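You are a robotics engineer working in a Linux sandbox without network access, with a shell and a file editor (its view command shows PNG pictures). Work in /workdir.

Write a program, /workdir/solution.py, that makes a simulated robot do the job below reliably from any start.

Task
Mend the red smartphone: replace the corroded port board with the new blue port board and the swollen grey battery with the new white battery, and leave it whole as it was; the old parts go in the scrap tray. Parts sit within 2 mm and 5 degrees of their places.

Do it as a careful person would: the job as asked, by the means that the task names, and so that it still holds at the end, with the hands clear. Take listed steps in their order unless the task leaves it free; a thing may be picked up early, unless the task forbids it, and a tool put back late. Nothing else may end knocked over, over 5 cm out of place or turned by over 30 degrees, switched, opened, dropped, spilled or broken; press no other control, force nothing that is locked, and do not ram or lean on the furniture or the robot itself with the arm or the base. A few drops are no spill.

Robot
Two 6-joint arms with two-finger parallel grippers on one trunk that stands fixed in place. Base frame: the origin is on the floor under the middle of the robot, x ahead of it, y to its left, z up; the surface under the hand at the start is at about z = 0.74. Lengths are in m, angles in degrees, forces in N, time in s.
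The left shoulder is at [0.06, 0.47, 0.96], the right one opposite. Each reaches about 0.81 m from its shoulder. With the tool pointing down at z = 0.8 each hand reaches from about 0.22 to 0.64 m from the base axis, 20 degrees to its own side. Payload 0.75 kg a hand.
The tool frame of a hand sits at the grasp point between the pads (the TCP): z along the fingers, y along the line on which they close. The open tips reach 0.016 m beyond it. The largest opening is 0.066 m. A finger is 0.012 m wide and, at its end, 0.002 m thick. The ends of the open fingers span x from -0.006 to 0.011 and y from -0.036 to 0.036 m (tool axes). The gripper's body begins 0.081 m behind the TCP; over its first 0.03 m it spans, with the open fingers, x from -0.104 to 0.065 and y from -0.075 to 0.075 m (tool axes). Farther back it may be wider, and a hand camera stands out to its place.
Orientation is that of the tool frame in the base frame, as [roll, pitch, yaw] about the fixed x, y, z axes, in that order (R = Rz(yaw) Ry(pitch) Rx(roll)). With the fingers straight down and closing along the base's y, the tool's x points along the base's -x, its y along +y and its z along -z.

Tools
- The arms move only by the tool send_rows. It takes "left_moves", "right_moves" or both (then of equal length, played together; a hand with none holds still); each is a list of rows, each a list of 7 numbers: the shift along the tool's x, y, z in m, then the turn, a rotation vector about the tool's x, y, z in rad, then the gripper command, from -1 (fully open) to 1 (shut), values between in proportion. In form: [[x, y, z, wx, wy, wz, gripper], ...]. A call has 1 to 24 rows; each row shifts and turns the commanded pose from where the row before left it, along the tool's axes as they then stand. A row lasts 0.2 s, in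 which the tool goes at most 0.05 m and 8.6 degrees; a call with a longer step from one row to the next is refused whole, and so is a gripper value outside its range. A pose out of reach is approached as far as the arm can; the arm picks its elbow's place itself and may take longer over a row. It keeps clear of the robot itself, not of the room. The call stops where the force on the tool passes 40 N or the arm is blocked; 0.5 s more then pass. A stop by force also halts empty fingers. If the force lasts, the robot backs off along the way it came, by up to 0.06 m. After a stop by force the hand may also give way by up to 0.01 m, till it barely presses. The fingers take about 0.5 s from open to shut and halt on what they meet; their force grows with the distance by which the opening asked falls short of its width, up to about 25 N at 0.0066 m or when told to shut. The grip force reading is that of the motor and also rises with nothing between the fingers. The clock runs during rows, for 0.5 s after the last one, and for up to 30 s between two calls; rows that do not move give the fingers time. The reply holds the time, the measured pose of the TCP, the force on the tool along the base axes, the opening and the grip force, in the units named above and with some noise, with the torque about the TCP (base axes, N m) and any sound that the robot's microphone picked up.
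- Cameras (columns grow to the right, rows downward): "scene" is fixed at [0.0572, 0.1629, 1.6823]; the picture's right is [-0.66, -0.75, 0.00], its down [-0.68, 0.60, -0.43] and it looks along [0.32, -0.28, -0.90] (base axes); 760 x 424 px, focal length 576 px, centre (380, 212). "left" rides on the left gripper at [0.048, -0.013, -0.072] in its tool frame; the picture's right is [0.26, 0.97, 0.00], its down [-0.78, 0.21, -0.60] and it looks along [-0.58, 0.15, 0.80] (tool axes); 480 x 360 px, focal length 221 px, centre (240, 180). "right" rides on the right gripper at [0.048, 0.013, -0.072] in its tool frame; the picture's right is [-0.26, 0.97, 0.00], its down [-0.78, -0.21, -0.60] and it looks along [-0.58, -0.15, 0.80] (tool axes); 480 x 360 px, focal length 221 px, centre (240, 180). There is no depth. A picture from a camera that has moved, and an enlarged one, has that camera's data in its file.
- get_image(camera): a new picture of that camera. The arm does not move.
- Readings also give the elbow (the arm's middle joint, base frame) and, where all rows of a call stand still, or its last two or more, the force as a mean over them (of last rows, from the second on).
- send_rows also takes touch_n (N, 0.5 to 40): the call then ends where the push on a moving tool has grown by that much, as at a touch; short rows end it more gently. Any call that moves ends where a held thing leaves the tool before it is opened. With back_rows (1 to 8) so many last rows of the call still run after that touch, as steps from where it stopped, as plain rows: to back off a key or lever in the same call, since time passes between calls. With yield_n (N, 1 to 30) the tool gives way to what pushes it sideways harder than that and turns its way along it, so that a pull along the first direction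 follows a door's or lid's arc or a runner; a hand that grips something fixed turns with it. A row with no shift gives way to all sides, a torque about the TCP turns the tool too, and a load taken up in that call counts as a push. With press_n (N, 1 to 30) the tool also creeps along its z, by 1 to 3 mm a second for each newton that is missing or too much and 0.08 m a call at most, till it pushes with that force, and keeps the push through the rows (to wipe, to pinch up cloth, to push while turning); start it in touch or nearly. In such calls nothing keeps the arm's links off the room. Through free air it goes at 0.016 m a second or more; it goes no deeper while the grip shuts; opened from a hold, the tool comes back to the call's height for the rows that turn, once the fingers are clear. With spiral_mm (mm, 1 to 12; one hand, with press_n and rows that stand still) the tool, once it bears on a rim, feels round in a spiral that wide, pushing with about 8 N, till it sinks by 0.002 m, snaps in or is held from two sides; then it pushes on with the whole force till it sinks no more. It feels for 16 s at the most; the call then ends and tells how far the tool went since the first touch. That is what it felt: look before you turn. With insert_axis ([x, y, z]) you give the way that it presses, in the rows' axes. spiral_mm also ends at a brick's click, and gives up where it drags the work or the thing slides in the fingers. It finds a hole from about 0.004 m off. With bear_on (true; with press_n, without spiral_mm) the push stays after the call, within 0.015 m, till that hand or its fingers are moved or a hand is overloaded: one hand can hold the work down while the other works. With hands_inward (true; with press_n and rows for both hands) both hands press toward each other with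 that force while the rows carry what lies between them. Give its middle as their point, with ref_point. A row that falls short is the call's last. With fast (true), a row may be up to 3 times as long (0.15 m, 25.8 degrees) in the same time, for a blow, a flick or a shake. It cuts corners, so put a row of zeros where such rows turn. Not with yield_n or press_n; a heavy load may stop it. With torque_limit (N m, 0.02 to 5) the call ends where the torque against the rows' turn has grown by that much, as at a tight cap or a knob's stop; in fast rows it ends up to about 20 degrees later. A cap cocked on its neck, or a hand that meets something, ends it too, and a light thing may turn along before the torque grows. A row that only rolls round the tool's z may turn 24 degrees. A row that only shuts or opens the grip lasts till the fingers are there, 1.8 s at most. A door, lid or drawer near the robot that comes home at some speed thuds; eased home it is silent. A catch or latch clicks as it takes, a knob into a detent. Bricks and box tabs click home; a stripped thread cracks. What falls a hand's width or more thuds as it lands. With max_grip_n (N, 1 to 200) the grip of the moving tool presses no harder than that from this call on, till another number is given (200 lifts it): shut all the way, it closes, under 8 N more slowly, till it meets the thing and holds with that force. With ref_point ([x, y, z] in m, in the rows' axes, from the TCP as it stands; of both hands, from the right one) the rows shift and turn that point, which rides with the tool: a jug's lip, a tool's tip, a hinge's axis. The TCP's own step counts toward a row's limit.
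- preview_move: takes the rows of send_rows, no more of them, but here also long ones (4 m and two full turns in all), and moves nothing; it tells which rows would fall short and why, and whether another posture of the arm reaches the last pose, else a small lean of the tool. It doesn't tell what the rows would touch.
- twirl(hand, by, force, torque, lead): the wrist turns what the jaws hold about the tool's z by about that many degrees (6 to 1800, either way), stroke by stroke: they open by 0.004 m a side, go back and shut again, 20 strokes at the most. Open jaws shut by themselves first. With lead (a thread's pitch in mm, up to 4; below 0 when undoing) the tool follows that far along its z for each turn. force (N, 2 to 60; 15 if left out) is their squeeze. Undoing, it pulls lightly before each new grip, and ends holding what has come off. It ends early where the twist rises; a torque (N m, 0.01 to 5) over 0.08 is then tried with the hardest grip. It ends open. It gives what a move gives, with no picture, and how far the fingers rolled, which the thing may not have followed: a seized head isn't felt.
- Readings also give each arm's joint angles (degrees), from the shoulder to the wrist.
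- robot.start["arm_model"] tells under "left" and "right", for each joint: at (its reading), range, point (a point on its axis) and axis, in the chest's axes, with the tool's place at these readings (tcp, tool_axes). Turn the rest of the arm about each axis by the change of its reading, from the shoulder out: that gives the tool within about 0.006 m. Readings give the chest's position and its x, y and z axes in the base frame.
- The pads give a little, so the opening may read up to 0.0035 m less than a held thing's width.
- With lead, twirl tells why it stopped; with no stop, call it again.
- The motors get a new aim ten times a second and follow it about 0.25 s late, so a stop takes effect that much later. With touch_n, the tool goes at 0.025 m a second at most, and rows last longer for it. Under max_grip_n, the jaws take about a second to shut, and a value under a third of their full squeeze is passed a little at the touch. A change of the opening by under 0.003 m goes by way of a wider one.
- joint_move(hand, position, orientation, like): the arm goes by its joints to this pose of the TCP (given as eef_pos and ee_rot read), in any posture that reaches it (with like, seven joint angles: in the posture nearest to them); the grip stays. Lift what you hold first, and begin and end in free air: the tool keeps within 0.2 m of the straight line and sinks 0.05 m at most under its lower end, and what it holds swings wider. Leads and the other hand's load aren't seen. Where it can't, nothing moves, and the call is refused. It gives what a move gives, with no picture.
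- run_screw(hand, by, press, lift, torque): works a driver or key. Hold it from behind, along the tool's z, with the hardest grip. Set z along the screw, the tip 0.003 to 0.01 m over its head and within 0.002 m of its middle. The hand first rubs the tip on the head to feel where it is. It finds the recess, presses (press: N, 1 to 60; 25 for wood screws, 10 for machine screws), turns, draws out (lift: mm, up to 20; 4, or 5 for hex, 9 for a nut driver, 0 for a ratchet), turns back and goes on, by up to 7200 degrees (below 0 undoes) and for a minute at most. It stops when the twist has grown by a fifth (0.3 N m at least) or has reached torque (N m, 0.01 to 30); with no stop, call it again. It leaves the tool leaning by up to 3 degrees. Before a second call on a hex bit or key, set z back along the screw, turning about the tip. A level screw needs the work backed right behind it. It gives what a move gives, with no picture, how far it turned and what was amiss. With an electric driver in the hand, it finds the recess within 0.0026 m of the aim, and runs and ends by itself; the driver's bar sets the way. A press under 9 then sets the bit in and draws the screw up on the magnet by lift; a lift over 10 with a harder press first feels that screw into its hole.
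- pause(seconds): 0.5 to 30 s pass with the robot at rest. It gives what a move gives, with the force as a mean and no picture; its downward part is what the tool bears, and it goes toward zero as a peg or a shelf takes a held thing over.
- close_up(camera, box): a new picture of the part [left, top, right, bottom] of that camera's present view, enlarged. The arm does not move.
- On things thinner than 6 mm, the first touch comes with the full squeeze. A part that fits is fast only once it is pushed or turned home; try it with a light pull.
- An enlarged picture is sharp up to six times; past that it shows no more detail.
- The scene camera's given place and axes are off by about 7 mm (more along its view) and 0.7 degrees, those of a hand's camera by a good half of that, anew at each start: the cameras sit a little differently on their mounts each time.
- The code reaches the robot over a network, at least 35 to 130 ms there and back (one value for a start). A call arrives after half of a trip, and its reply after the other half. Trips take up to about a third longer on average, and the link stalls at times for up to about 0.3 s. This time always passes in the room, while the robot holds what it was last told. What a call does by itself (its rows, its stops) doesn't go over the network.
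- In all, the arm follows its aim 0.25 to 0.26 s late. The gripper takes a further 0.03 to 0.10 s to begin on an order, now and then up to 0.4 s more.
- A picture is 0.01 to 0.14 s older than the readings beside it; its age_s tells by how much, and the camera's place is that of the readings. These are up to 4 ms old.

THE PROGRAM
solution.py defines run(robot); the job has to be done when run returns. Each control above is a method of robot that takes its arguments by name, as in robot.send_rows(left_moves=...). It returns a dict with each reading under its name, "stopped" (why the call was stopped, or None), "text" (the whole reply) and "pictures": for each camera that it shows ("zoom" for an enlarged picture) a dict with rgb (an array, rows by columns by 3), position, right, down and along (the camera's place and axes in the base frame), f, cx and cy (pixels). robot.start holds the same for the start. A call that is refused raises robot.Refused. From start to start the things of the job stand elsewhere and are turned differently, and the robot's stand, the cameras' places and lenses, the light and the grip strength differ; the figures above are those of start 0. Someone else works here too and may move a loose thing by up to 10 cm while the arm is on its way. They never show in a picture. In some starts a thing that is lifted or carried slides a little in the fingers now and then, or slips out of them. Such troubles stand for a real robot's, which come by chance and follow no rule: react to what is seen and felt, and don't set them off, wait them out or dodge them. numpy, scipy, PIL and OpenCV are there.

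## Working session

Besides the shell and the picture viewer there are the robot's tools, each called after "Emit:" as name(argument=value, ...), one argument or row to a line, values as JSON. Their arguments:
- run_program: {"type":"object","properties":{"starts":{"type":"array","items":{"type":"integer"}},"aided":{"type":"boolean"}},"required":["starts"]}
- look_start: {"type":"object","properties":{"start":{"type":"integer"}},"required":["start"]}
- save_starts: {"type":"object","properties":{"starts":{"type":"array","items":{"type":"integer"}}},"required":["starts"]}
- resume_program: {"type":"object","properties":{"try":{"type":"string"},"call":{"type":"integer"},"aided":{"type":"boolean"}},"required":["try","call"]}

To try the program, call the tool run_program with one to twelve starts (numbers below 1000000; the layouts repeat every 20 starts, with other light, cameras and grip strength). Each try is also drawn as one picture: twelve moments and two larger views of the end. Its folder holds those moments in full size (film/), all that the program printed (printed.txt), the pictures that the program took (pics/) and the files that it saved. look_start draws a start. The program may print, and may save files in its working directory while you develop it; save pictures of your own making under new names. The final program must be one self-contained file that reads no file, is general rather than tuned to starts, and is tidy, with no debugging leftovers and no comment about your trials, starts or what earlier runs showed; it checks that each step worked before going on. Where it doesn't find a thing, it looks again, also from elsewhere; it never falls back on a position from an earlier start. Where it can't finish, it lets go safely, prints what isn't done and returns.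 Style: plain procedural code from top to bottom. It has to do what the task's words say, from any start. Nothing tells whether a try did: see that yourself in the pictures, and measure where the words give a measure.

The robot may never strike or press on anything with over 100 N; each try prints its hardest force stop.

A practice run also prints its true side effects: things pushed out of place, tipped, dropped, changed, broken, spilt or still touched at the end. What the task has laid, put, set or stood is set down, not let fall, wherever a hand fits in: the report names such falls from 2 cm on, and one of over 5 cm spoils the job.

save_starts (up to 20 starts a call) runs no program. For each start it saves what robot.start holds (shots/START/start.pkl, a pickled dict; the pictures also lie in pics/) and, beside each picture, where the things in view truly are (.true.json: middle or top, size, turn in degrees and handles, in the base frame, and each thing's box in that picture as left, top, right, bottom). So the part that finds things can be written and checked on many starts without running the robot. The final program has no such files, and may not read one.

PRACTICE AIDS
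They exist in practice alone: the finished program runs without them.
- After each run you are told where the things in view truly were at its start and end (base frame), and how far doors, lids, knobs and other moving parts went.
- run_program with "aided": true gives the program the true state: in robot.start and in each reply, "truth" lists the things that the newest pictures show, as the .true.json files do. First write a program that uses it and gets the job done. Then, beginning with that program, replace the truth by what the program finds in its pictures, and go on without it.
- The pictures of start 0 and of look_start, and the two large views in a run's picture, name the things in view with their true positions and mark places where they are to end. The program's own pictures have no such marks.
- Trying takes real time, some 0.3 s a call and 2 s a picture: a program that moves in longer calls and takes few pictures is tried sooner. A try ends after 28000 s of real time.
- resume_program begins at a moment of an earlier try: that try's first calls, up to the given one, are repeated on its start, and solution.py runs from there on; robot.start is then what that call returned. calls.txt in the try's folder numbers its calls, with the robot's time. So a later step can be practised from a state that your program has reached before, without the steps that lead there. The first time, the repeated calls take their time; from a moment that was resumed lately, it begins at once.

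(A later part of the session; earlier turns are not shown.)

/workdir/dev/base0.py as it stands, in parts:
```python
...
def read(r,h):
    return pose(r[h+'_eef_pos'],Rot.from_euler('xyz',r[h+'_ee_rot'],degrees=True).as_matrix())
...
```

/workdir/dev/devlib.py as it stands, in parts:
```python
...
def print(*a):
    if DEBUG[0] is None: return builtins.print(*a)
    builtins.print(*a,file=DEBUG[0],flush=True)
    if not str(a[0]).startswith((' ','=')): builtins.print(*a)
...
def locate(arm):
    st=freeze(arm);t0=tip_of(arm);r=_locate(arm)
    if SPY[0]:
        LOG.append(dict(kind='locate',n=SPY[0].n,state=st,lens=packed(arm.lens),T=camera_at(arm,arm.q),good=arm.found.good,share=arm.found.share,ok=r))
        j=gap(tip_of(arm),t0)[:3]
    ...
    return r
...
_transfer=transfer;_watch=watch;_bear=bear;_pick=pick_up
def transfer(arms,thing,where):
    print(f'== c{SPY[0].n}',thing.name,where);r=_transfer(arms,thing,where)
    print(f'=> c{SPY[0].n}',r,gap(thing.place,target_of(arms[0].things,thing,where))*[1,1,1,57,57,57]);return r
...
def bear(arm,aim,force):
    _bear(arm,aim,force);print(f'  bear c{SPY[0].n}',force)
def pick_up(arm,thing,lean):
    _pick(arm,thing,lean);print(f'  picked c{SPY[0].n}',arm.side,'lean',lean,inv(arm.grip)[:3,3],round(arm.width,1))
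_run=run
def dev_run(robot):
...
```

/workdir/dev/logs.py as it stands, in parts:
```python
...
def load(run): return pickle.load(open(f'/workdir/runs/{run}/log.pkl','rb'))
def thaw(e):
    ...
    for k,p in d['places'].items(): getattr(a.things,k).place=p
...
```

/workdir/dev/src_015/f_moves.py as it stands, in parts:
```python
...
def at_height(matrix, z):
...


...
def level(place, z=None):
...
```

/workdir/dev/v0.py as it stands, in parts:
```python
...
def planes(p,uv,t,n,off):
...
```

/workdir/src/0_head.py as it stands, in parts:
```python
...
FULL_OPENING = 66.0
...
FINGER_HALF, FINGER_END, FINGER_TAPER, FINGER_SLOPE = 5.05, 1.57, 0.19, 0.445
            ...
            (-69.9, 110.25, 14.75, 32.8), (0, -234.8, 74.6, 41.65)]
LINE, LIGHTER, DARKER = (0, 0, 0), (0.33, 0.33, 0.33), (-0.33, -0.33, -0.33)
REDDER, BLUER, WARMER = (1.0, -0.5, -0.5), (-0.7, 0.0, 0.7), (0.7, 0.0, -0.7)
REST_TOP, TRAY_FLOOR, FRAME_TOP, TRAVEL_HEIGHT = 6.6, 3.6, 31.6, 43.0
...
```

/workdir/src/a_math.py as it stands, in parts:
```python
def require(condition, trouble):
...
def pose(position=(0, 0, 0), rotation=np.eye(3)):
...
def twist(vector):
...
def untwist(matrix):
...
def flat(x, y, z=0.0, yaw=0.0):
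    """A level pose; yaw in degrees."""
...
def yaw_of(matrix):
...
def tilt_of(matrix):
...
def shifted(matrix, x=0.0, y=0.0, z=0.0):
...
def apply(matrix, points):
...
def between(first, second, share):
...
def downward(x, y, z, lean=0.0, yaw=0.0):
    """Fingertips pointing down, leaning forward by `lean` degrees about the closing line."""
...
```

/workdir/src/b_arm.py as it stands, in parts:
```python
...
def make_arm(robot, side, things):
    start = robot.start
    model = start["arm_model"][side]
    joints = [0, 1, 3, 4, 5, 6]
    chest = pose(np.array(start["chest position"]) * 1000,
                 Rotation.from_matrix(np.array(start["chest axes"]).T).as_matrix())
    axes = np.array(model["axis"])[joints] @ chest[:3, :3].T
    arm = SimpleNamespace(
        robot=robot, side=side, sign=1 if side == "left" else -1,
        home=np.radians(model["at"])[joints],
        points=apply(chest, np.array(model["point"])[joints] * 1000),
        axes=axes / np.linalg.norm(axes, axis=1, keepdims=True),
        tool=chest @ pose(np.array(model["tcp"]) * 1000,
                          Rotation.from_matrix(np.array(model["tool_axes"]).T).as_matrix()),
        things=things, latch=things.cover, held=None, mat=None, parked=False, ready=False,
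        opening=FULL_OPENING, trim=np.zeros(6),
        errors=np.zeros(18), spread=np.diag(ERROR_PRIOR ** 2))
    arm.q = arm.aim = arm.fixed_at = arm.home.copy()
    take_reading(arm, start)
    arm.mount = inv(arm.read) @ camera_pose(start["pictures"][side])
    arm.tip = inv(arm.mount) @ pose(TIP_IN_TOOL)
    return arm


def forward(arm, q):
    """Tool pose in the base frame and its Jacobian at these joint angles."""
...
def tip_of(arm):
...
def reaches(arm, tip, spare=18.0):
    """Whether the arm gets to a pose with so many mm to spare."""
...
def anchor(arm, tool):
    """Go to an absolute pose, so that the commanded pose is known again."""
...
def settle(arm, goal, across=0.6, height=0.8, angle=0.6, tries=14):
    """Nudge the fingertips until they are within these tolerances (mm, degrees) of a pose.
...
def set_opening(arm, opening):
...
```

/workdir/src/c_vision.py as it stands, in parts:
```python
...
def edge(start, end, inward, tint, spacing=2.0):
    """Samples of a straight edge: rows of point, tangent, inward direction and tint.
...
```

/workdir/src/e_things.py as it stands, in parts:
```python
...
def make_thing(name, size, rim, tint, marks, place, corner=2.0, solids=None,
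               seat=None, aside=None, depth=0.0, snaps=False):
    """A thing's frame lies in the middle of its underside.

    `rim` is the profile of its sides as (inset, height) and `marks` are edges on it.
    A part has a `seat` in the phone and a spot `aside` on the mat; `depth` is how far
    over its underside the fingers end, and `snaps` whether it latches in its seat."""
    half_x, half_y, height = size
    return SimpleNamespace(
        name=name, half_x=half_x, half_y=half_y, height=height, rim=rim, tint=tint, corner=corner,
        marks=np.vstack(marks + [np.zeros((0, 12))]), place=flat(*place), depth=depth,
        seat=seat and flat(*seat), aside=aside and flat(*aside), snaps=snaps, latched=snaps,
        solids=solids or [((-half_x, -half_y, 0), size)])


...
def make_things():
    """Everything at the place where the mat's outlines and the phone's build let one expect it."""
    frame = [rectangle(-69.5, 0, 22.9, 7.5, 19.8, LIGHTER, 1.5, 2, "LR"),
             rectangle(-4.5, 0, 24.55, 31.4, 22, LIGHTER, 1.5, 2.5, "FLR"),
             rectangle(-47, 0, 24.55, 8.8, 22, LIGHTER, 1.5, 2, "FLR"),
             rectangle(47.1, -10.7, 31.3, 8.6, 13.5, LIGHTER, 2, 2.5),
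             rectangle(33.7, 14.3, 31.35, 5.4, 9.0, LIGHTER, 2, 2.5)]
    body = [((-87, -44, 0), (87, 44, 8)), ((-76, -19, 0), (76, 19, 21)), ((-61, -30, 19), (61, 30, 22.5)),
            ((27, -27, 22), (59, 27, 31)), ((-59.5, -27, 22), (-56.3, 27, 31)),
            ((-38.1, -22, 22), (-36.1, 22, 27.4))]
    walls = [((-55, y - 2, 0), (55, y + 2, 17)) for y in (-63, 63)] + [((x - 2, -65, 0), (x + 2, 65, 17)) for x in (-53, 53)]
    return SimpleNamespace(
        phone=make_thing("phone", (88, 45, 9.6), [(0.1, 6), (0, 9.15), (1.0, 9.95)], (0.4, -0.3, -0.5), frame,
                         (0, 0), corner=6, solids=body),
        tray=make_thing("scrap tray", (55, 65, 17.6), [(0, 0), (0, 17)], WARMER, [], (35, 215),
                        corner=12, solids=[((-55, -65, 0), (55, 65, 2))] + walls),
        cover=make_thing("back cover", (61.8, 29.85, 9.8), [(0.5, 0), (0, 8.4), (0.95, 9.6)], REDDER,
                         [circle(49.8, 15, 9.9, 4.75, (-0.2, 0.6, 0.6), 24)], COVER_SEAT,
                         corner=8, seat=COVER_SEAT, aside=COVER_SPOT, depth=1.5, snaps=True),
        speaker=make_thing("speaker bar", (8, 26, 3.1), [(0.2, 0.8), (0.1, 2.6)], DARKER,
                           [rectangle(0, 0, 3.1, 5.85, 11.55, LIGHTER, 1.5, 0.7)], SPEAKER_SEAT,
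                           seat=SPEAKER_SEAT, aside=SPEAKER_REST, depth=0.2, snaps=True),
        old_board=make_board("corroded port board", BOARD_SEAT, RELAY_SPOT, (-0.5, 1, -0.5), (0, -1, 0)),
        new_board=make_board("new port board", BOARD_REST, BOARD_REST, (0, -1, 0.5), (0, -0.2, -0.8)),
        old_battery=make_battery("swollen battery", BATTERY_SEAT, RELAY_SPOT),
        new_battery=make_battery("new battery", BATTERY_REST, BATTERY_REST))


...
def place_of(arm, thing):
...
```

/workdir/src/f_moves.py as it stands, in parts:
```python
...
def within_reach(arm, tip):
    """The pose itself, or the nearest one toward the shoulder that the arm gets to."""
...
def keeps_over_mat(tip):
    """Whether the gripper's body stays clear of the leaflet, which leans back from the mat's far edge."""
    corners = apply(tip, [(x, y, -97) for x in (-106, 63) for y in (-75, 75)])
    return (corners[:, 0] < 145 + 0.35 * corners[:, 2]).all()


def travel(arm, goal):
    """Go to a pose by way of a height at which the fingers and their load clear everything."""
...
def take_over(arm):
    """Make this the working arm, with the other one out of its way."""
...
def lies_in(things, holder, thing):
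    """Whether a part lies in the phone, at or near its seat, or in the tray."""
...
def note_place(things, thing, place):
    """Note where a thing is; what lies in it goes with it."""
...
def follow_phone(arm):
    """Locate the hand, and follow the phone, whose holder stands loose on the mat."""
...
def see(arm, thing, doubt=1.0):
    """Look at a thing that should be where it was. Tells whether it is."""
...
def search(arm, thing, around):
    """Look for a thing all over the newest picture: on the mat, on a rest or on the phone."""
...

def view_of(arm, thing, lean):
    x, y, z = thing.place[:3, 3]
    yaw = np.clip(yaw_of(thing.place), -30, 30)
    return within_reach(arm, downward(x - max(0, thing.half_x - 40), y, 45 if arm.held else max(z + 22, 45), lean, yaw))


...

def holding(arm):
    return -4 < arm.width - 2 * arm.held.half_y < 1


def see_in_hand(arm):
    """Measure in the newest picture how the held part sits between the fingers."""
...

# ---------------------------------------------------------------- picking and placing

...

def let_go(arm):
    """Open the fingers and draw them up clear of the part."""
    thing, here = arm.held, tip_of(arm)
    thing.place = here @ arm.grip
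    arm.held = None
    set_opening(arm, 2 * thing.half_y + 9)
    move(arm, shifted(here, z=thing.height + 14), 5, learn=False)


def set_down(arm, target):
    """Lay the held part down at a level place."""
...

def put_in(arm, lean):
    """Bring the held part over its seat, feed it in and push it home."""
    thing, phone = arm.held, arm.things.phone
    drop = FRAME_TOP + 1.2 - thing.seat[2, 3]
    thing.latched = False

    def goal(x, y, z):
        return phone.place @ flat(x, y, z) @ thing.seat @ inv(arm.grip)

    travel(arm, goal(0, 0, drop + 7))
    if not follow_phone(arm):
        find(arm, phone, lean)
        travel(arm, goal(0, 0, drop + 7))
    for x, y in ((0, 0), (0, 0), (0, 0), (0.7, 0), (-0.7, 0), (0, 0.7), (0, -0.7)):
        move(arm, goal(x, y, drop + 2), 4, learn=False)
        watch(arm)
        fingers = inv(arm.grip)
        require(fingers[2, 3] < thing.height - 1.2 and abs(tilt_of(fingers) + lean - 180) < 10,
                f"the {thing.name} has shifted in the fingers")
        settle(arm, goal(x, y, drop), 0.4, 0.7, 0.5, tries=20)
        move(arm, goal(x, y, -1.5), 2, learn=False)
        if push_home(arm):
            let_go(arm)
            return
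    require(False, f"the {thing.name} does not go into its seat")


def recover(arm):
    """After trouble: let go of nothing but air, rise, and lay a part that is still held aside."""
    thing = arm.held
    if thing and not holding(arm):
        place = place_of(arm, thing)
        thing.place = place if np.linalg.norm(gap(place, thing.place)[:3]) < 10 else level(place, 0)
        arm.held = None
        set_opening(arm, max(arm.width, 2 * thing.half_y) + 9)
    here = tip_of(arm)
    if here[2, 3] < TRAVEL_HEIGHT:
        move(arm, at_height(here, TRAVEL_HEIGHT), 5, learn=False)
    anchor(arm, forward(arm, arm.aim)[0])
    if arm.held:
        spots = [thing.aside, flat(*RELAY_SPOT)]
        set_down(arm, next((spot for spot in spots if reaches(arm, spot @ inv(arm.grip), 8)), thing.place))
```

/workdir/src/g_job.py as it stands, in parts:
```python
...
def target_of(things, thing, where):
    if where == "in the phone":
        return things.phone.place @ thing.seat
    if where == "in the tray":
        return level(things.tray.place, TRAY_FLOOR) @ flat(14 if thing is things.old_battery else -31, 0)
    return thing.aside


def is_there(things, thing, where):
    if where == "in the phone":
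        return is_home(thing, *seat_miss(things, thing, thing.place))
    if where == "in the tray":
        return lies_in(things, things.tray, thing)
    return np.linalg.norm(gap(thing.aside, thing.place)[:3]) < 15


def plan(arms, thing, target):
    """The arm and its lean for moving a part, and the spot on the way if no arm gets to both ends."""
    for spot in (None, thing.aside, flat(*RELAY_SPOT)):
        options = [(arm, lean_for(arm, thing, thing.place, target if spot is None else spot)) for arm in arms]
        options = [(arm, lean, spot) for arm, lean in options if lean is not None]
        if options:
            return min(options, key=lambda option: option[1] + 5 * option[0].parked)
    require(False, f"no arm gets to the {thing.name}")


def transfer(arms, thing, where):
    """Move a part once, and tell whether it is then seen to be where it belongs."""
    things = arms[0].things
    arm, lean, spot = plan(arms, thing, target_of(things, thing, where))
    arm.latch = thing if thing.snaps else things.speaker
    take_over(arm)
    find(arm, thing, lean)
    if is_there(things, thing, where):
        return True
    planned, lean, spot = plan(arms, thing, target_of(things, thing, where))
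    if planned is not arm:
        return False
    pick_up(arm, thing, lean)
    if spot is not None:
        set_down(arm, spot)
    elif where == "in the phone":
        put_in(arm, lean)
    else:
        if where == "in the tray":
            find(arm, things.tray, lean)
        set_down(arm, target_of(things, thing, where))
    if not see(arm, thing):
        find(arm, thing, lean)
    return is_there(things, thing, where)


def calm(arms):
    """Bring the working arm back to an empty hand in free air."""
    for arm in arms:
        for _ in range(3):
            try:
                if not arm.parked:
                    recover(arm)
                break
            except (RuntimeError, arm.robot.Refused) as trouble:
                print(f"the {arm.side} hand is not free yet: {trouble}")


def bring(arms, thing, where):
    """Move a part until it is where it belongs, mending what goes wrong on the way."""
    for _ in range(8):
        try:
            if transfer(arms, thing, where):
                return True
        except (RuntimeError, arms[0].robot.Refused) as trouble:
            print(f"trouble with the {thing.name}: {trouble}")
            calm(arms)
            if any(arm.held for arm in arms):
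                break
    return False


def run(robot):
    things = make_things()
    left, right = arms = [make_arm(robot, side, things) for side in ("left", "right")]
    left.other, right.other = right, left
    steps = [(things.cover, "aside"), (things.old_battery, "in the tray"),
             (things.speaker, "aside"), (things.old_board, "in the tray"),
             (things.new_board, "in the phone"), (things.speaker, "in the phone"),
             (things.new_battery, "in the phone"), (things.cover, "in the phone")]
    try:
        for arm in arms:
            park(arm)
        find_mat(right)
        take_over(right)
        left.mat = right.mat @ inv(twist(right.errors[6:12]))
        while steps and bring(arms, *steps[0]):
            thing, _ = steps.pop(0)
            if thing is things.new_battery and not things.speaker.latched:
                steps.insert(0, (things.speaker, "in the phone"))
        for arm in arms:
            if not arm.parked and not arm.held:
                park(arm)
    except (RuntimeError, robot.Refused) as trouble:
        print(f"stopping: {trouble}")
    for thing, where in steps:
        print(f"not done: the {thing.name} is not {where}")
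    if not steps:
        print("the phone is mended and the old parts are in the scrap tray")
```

View /workdir/pics/a.png

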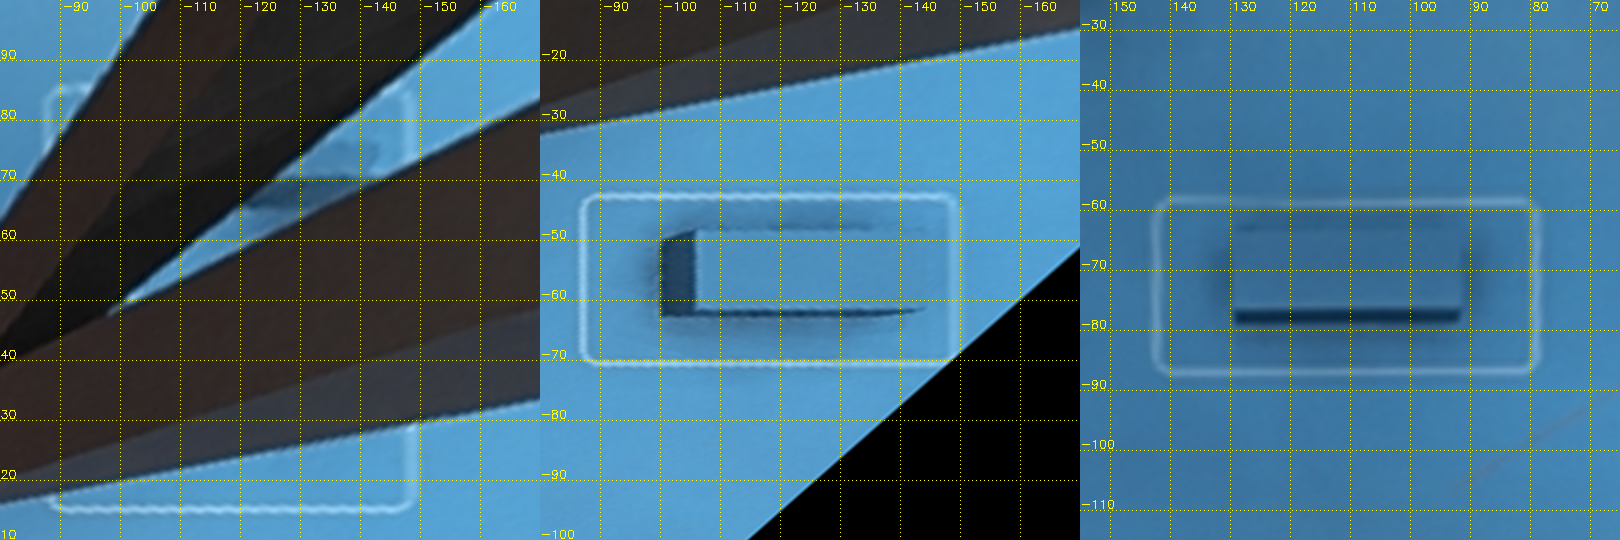

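```bash
cd /workdir; python3 - <<'E'
def sub(path,old,new):
    s=open(path).read(); assert s.count(old)==1,(path,old,s.count(old)); open(path,'w').write(s.replace(old,new))
def cut(path,a,b,new):
    s=open(path).read(); i=s.index(a); j=s.index(b,i) if b else len(s); open(path,'w').write(s[:i]+new+s[j:])
sub('src/0_head.py','LINE, LIGHTER,','RESTS = [(55, -125, 24, 19), (-55, -125, 6.7, 19), (-70, 110, 6.7, 19)]\nLINE, LIGHTER,')
sub('src/b_arm.py','opening=FULL_OPENING, trim=np.zeros(6),','opening=FULL_OPENING, lean=0, trim=np.zeros(6),')
sub('src/e_things.py','solids=[((-55, -65, 0), (55, 65, 2))] + walls','solids=[((-55, -65, 0), (55, 65, 2.5))] + walls')
sub('src/e_things.py','''((-38.1, -22, 22), (-36.1, 22, 27.4))]''','''((-38.1, -22, 22), (-36.1, 22, 27.4)), ((-56, -22, 22), (27, 22, 23.6))]''')
p='src/f_moves.py'
sub(p,'''    """Whether the gripper's body stays clear of the leaflet, which leans back from the mat's far edge."""
    corners = apply(tip, [(x, y, -97) for x in (-106, 63) for y in (-75, 75)])
    return (corners[:, 0] < 145 + 0.35 * corners[:, 2]).all()
''','''    """Whether the gripper's body stays above the things and short of the leaflet beyond the mat."""
    corners = apply(tip, [(x, y, -97) for x in (-106, 63) for y in (-75, 75)])
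    return (corners[:, 0] < 145 + 0.35 * corners[:, 2]).all() and corners[:, 2].min() > 40
''')
cut(p,'def view_of(','def holding(','''def go_look(arm, x, y, z):
    """Go to a place to look from. With a load the hand keeps low, and keeps the load level."""
    view = pose((x, y, TRAVEL_HEIGHT), inv(arm.grip)[:3, :3]) if arm.held else downward(x, y, z, arm.lean)
    travel(arm, within_reach(arm, view))


def visit(arm, thing, doubt=1.0):
    """Go over to a thing and look at it. Tells whether it is where it was."""
    x, y, z = thing.place[:3, 3]
    go_look(arm, x - max(0, thing.half_x - 40), y, max(z + 22, 45))
    return see(arm, thing, doubt)


def find(arm, thing):
    """Bring a thing's place up to date. If it has moved, search for it from all around."""
    things = arm.things
    if visit(arm, thing):
        return
    if lies_in(things, things.phone, thing) and not follow_phone(arm):
        find(arm, things.phone)
        if visit(arm, thing):
            return
    print(f"the {thing.name} is not where it was; searching")
    lost_at = thing.place
    for x, y, z in ((-30, 0, 90), (-70, 50, 90), (-70, -50, 90), (20, 70, 90), (20, -70, 90), (-120, 0, 110),
                    (50, 0, 70), (-20, 130, 70), (-20, -130, 70)):
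        go_look(arm, lost_at[0, 3] + x, lost_at[1, 3] + y, z)
        locate(arm)
        seen = search(arm, thing, lost_at)
        if seen:
            note_place(things, thing, seen.place)
            if visit(arm, thing, 4):
                return
            note_place(things, thing, lost_at)
    require(False, f"the {thing.name} was not found")


''')
sub(p,'    return -4 < arm.width - 2 * arm.held.half_y < 1','    return -4 < arm.width - arm.span < 1.5')
cut(p,'# ---------------------------------------------------------------- picking and placing','def let_go(','''# ---------------------------------------------------------------- room for parts and fingers

def obstacles(things, but):
    """The mat, its rests and all things but one, as solids in the mat frame."""
    solids = [box(pose(), (-999, -999, -99), (999, 999, 0))]
    solids += [box(flat(x, y), (-a, -b, 0), (a, b, REST_TOP - 0.5)) for x, y, a, b in RESTS]
    return solids + [box(thing.place, low, high) for thing in vars(things).values() if thing is not but
                     for low, high in thing.solids]


def touches(points, solids):
    return any((points @ planes[:, :3].T < planes[:, 3]).all(1).any() for planes in solids)


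def has_room(things, thing, place):
    """Whether a part at this place lies on the mat, with room for the fingers all around."""
    a, b = thing.half_x + 8, thing.half_y + 8
    points = apply(place, [(x, y, 2) for x in np.linspace(-a, a, int(a / 3)) for y in np.linspace(-b, b, int(b / 3))])
    return (np.abs(points[:, :2]) < (130, 315)).all() and not touches(points, obstacles(things, thing))


def free_spots(things, thing):
    """Places where a part can be laid, the nearest to its own spot first."""
    spots = [flat(x, y) for x in range(-100, 61, 10) for y in range(-260, 261, 10)]
    spots.sort(key=lambda spot: np.linalg.norm(spot[:2, 3] - thing.aside[:2, 3]))
    return (spot for spot in [thing.aside] + spots if has_room(things, thing, spot))


def resting(thing):
    """A part's place, without the little tilt that is only noise."""
    return level(thing.place) if tilt_of(thing.place) < 4 else thing.place


def hold_of(depth, lean, yaw=0, offset=0):
    """A pose of the fingertips in a part's frame."""
    return flat(0, 0, 0, yaw) @ downward(offset, 0, depth + FINGER_HALF * np.sin(np.radians(lean)), lean)


def holds_for(things, thing):
    """The ways to take a part as it lies: the plain ones by the middle of its sides first."""
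    solids = obstacles(things, thing)
    ways = [(0, 0, 2 * thing.half_y)] + [(yaw, 0, 2 * thing.half_x) for yaw in (90, -90)]
    ways += [(yaw, share * (half - 4), span) for share in (0.5, -0.5, 1, -1) for yaw, half, span in (
        (0, thing.half_x, 2 * thing.half_y), (90, thing.half_y, 2 * thing.half_x), (-90, thing.half_y, 2 * thing.half_x))]
    for play in (11, 5):
        for yaw, offset, span in ways:
            opening = min(span + play, FULL_OPENING)
            fingers = [(x * (FINGER_HALF + FINGER_TAPER * z), s * y, 0.4 - z)
                       for x in (-1, 0, 1) for s in (-1, 1) for z in (0, 3, 6, 10, 15, 21, 28)
                       for y in np.linspace(span / 2 + 1.5, opening / 2 + FINGER_END + FINGER_SLOPE * z, 4)]
            for lean in range(0, 26, 4) if span < opening - 3 else ():
                holds = (hold_of(depth, lean, yaw, offset) for depth in np.arange(thing.depth, thing.height - 1.3, 0.4))
                hold = next((hold for hold in holds if not touches(apply(resting(thing) @ hold, fingers), solids)), None)
                if hold is not None:
                    yield SimpleNamespace(pose=hold, span=span, opening=opening, lean=lean, plain=not (yaw or offset))


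def gets_to(arm, hold, *places):
    return all(reaches(arm, place @ hold) and keeps_over_mat(place @ hold) and abs(yaw_of(place @ hold)) < 125
               for place in places)


# ---------------------------------------------------------------- picking and placing

def pick_up(arm, thing, hold):
    """Take a part by its sides, lift it out and see how it sits in the hand."""
    def over(z):
        return resting(thing) @ flat(0, 0, z) @ hold.pose

    set_opening(arm, hold.opening)
    planned = thing.place
    travel(arm, over(thing.height + 4))
    require(see(arm, thing) and np.linalg.norm(gap(thing.place, planned)[:3]) < 4,
            f"the {thing.name} is no longer where it was")
    settle(arm, over(thing.height + 3), 0.8, 1.5, 0.8)
    move(arm, over(0), 3, learn=False)
    settle(arm, over(0), 1.5, 0.5, 1.5, tries=8)
    tip = tip_of(arm)
    miss = untwist(inv(over(0)) @ tip)
    require(np.linalg.norm(miss[:2]) < 3 and -0.3 * thing.height < miss[2] < 1.2,
            f"the fingers did not get down beside the {thing.name}")
    arm.held, arm.span, arm.grip = thing, hold.span, inv(tip @ flat(0, -miss[1])) @ resting(thing)
    set_opening(arm, hold.span - 10)
    require(holding(arm), f"the fingers did not close on the {thing.name}")

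    start = tip_of(arm)
    move(arm, shifted(start, z=8), 3, learn=False)
    aim = arm.aim
    for force in range(3, 20, 3):
        if tip_of(arm)[2, 3] < start[2, 3] + 4.5:
            bear(arm, aim, force)
    if tip_of(arm)[2, 3] < start[2, 3] + 4.5:
        move(arm, start, 3, learn=False)
        let_go(arm)
        require(False, f"the {thing.name} does not come out")
    move(arm, shifted(start, z=16), 8)
    if tilt_of(thing.place) > 8:
        move(arm, level(thing.place, max(thing.place[2, 3] + 16, TRAVEL_HEIGHT)) @ inv(arm.grip), 8)
    locate(arm)
    see_in_hand(arm)


''')
sub(p,'set_opening(arm, 2 * thing.half_y + 9)\n    move','set_opening(arm, arm.span + 9)\n    move')
sub(p,'def put_in(arm, lean):','def put_in(arm, hold):')
sub(p,'find(arm, phone, lean)','find(arm, phone)')
sub(p,'''        fingers = inv(arm.grip)
        require(fingers[2, 3] < thing.height - 1.2 and abs(tilt_of(fingers) + lean - 180) < 10,
                f"the {thing.name} has shifted in the fingers")
''','''        require(tilt_of(hold.pose @ arm.grip) < 10, f"the {thing.name} has turned in the fingers")
''')
cut(p,'def recover(',None,'''def recover(arm):
    """After trouble: note a part that is lost, rise, and lay down one that is still held."""
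    thing = arm.held
    if thing and not holding(arm):
        place = place_of(arm, thing)
        if np.linalg.norm(gap(place, thing.place)[:3]) > 10:
            thing.place = level(place, 0)
        arm.held = None
        set_opening(arm, max(arm.width, arm.span) + 6)
    here = tip_of(arm)
    if here[2, 3] < TRAVEL_HEIGHT:
        move(arm, at_height(here, TRAVEL_HEIGHT), 5, learn=False)
    anchor(arm, forward(arm, arm.aim)[0])
    if arm.held:
        spots = (spot for spot in free_spots(arm.things, thing) if gets_to(arm, inv(arm.grip), spot))
        set_down(arm, next(spots, thing.place))
''')
p='src/g_job.py'
sub(p,'    return thing.aside\n','    return next(free_spots(things, thing))\n')
sub(p,"    return np.linalg.norm(gap(thing.aside, thing.place)[:3]) < 15","    return thing.place[2, 3] < REST_TOP + 3 and tilt_of(thing.place) < 5 and has_room(things, thing, thing.place)")
cut(p,'def plan(','def calm(','''def plan(arms, thing, target):
    """The arm and the hold for moving a part, and a spot on the way if it needs a second hold."""
    things = arms[0].things
    options = [(arm, hold) for hold in holds_for(things, thing) for arm in arms if gets_to(arm, hold.pose, resting(thing))]
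    direct = [(arm, hold) for arm, hold in options if hold.plain and gets_to(arm, hold.pose, target)]
    if direct:
        return *min(direct, key=lambda option: option[1].lean + 5 * option[0].parked - option[1].opening), None
    for spot in free_spots(things, thing):
        if any(gets_to(arm, hold_of(0, 20), shifted(spot, y=-6 * arm.sign), target) for arm in arms):
            for arm, hold in options:
                if gets_to(arm, hold.pose, spot):
                    return arm, hold, spot
    require(False, f"no hand gets to the {thing.name}")


def transfer(arms, thing, where):
    """Move a part once, and tell whether it is then seen to be where it belongs."""
    things = arms[0].things
    if not thing.lost:
        arm, hold, _ = plan(arms, thing, target_of(things, thing, where))
        arm.lean = hold.lean
        take_over(arm)
    arm = next(arm for arm in arms if not arm.parked)
    arm.latch = thing if thing.snaps else things.speaker
    thing.lost = True
    find(arm, thing)
    thing.lost = False
    if is_there(things, thing, where):
        return True
    chosen, hold, spot = plan(arms, thing, target_of(things, thing, where))
    if chosen is not arm:
        return False
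    thing.lost = True
    pick_up(arm, thing, hold)
    if spot is not None:
        set_down(arm, spot)
    elif where == "in the tray":
        find(arm, things.tray)
        set_down(arm, target_of(things, thing, where))
    elif where == "aside":
        set_down(arm, target_of(things, thing, where))
    elif (hold.pose @ arm.grip)[2, 3] > 0.3 * thing.height + 0.4 and has_room(things, thing, thing.place):
        print(f"the {thing.name} has slid in the fingers; taking it anew")
        set_down(arm, resting(thing))
    else:
        put_in(arm, hold)
    if not see(arm, thing):
        find(arm, thing)
    thing.lost = False
    return is_there(things, thing, where)


''')
sub(p,'for _ in range(8):','for _ in range(10):')
sub('src/e_things.py','snaps=snaps, latched=snaps,','snaps=snaps, latched=snaps, lost=False,')
p='dev/devlib.py'
sub(p,'''def pick_up(arm,thing,lean):
    _pick(arm,thing,lean);print(f'  picked c{SPY[0].n}',arm.side,'lean',lean,inv(arm.grip)[:3,3],round(arm.width,1))
''','''def pick_up(arm,thing,hold):
    print(f'  hold c{SPY[0].n}',arm.side,'lean',hold.lean,'open',hold.opening,'yaw',round(yaw_of(hold.pose)),hold.pose[:3,3])
    _pick(arm,thing,hold);print(f'  picked c{SPY[0].n}',inv(arm.grip)[:3,3],round(arm.width,1))
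import os
DROP=float(open('/workdir/dev/drop.txt').read());_move=move;DROPPED=set();RNG=np.random.default_rng()
def move(arm,tip,*a,**k):
    if DROP and arm.held and np.linalg.norm(gap(tip,tip_of(arm))[:2])>60 and (arm.held.name,arm.held.place[2,3]>20) not in DROPPED:
        DROPPED.add((arm.held.name,arm.held.place[2,3]>20))
        if RNG.random()<DROP:
            _move(arm,between(tip_of(arm),tip,RNG.random()),*a,**k);print('TEST DROP',arm.held.name,tip_of(arm)[:3,3].round().tolist())
            set_opening(arm,arm.span+4);set_opening(arm,arm.span-10);require(False,'test drop')
    _move(arm,tip,*a,**k)
''')
E
echo 0 > dev/drop.txt; cd dev; python3 - <<'E'
from logs import *
import time
for run in ['016_start27','016_start29','016_start25','016_start32']:
    L=load(run);arms=[]
    for side in ('left','right'):
        c=[e for e in L if e['state']['side']==side]
        if c: arms.append(thaw(c[-1]))
    if len(arms)<2:
        l=thaw([e for e in load('016_start25') if e['state']['side']=='left'][-1]);r=arms[0];l.errors=np.zeros(18);l.mat=r.mat@inv(twist(r.errors[6:12]));arms=[l,r]
    if run=='016_start25':
        t=arms[1].things;arms[0].things=t;t0=time.time();a,h,s=plan(arms,t.new_battery,target_of(t,t.new_battery,'in the phone'))
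        print('dropped',a.side,h.lean,h.opening,yaw_of(h.pose),h.pose[:3,3],s[:3,3],time.time()-t0)
    t=make_things()
    for a in arms: a.things=t;a.parked=False
    t0=time.time();out=[]
    for thing,where in [(t.cover,"aside"),(t.old_battery,"in the tray"),(t.speaker,"aside"),(t.old_board,"in the tray"),(t.new_board,"in the phone"),(t.speaker,"in the phone"),(t.new_battery,"in the phone"),(t.cover,"in the phone")]:
        thing.latched=thing.snaps
        for k in range(3):
            tg=target_of(t,thing,where);a,h,s=plan(arms,thing,tg)
            thing.place=tg if s is None else s
            out.append(f'{thing.name[:9]} {a.side[0]}{h.lean} d{h.pose[2,3]-5.05*np.sin(np.radians(h.lean)):.1f} o{h.opening:.0f} {thing.place[:2,3].round().tolist()}')
            if is_there(t,thing,where): break
    print(run,round(time.time()-t0,1),' | '.join(out))
E
```

```text
016_start27 1.0 back cove r16 d1.5 o66 [0.0, -235.0] | swollen b l12 d-0.3 o61 [49.0, 215.0] | speaker b l4 d0.2 o63 [-70.0, 110.0] | corroded  l4 d-0.6 o63 [4.0, 215.0] | new port  r0 d-0.6 o63 [-47.0, 0.0] | speaker b l4 d0.2 o63 [-47.0, 0.0] | new batte r12 d-0.3 o61 [-5.0, 0.0] | back cove r16 d1.5 o66 [0.0, 0.0]
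016_start29 1.3 back cove r0 d1.5 o66 [0.0, -235.0] | swollen b r4 d-0.3 o61 [10.0, 98.0] | swollen b l8 d0.5 o61 [49.0, 215.0] | speaker b r0 d0.2 o63 [-70.0, 110.0] | corroded  r4 d-0.6 o63 [10.0, 98.0] | corroded  l8 d0.6 o63 [4.0, 215.0] | new port  r0 d-0.6 o63 [-47.0, 0.0] | speaker b r0 d0.2 o63 [-47.0, 0.0] | new batte r0 d-0.3 o61 [-5.0, 0.0] | back cove r0 d1.5 o66 [0.0, 0.0]
dropped right 0 66.0 90.0 [ 0.   0.  -0.3] [  55.  -125.     6.6] 0.16714715957641602
016_start25 1.0 back cove r0 d1.5 o66 [0.0, -235.0] | swollen b l12 d-0.3 o61 [49.0, 215.0] | speaker b l0 d0.2 o63 [-70.0, 110.0] | corroded  l0 d-0.6 o63 [4.0, 215.0] | new port  r0 d-0.6 o63 [-47.0, 0.0] | speaker b l0 d0.2 o63 [-47.0, 0.0] | new batte r0 d-0.3 o61 [-5.0, 0.0] | back cove r0 d1.5 o66 [0.0, 0.0]
016_start32 1.0 back cove r0 d1.5 o66 [0.0, -235.0] | swollen b l24 d-0.3 o61 [49.0, 215.0] | speaker b l12 d0.2 o63 [-70.0, 110.0] | corroded  l12 d-0.6 o63 [4.0, 215.0] | new port  r0 d-0.6 o63 [-47.0, 0.0] | speaker b l12 d0.2 o63 [-47.0, 0.0] | new batte r0 d-0.3 o61 [-5.0, 0.0] | back cove r0 d1.5 o66 [0.0, 0.0]
```

```bash
cd /workdir; python3 - <<'E'
def sub(path,old,new):
    s=open(path).read(); assert s.count(old)==1,(path,old,s.count(old)); open(path,'w').write(s.replace(old,new))
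def cut(path,a,b,new):
    s=open(path).read(); i=s.index(a); j=s.index(b,i) if b else len(s); open(path,'w').write(s[:i]+new+s[j:])
p='src/g_job.py'
cut(p,'def transfer(','def calm(','''def transfer(arms, thing, where, troubled):
    """Move a part once, and tell whether it is then seen to be where it belongs.

    After trouble the working arm first looks where the part is."""
    things = arms[0].things
    arm = next(arm for arm in arms if not arm.parked)
    if not troubled:
        arm, hold, _ = plan(arms, thing, target_of(things, thing, where))
        arm.lean = hold.lean
    arm.latch = thing if thing.snaps else things.speaker
    take_over(arm)
    find(arm, thing)
    if is_there(things, thing, where):
        return True
    chosen, hold, spot = plan(arms, thing, target_of(things, thing, where))
    if chosen is not arm:
        return False
    pick_up(arm, thing, hold)
    sunk = -(hold.pose @ arm.grip)[2, 3]
    if spot is not None:
        set_down(arm, spot)
    elif where != "in the phone":
        if where == "in the tray":
            find(arm, things.tray)
        set_down(arm, target_of(things, thing, where))
    elif sunk > 0.3 * thing.height + 0.4 and has_room(things, thing, thing.place):
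        print(f"the {thing.name} hangs low in the fingers; taking it anew")
        set_down(arm, resting(thing))
    else:
        put_in(arm, hold)
    if not see(arm, thing):
        find(arm, thing)
    return is_there(things, thing, where)


''')
cut(p,'def bring(','def run(','''def bring(arms, thing, where):
    """Move a part until it is where it belongs, mending what goes wrong on the way."""
    troubled = False
    for _ in range(12):
        try:
            if transfer(arms, thing, where, troubled):
                return True
            troubled = False
        except (RuntimeError, arms[0].robot.Refused) as trouble:
            print(f"trouble with the {thing.name}: {trouble}")
            troubled = True
            calm(arms)
            if any(arm.held for arm in arms):
                break
    return False


''')
sub('src/e_things.py',' lost=False,','')
sub('src/f_moves.py','< 125','< 100')
sub('dev/devlib.py',"def transfer(arms,thing,where):\n    print(f'== c{SPY[0].n}',thing.name,where);r=_transfer(arms,thing,where)","def transfer(arms,thing,where,troubled):\n    print(f'== c{SPY[0].n}',thing.name,where);r=_transfer(arms,thing,where,troubled)")
E
echo 0.4 > dev/drop.txt; cd dev; python3 -c "import devlib"
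```

```text
(no output)
```

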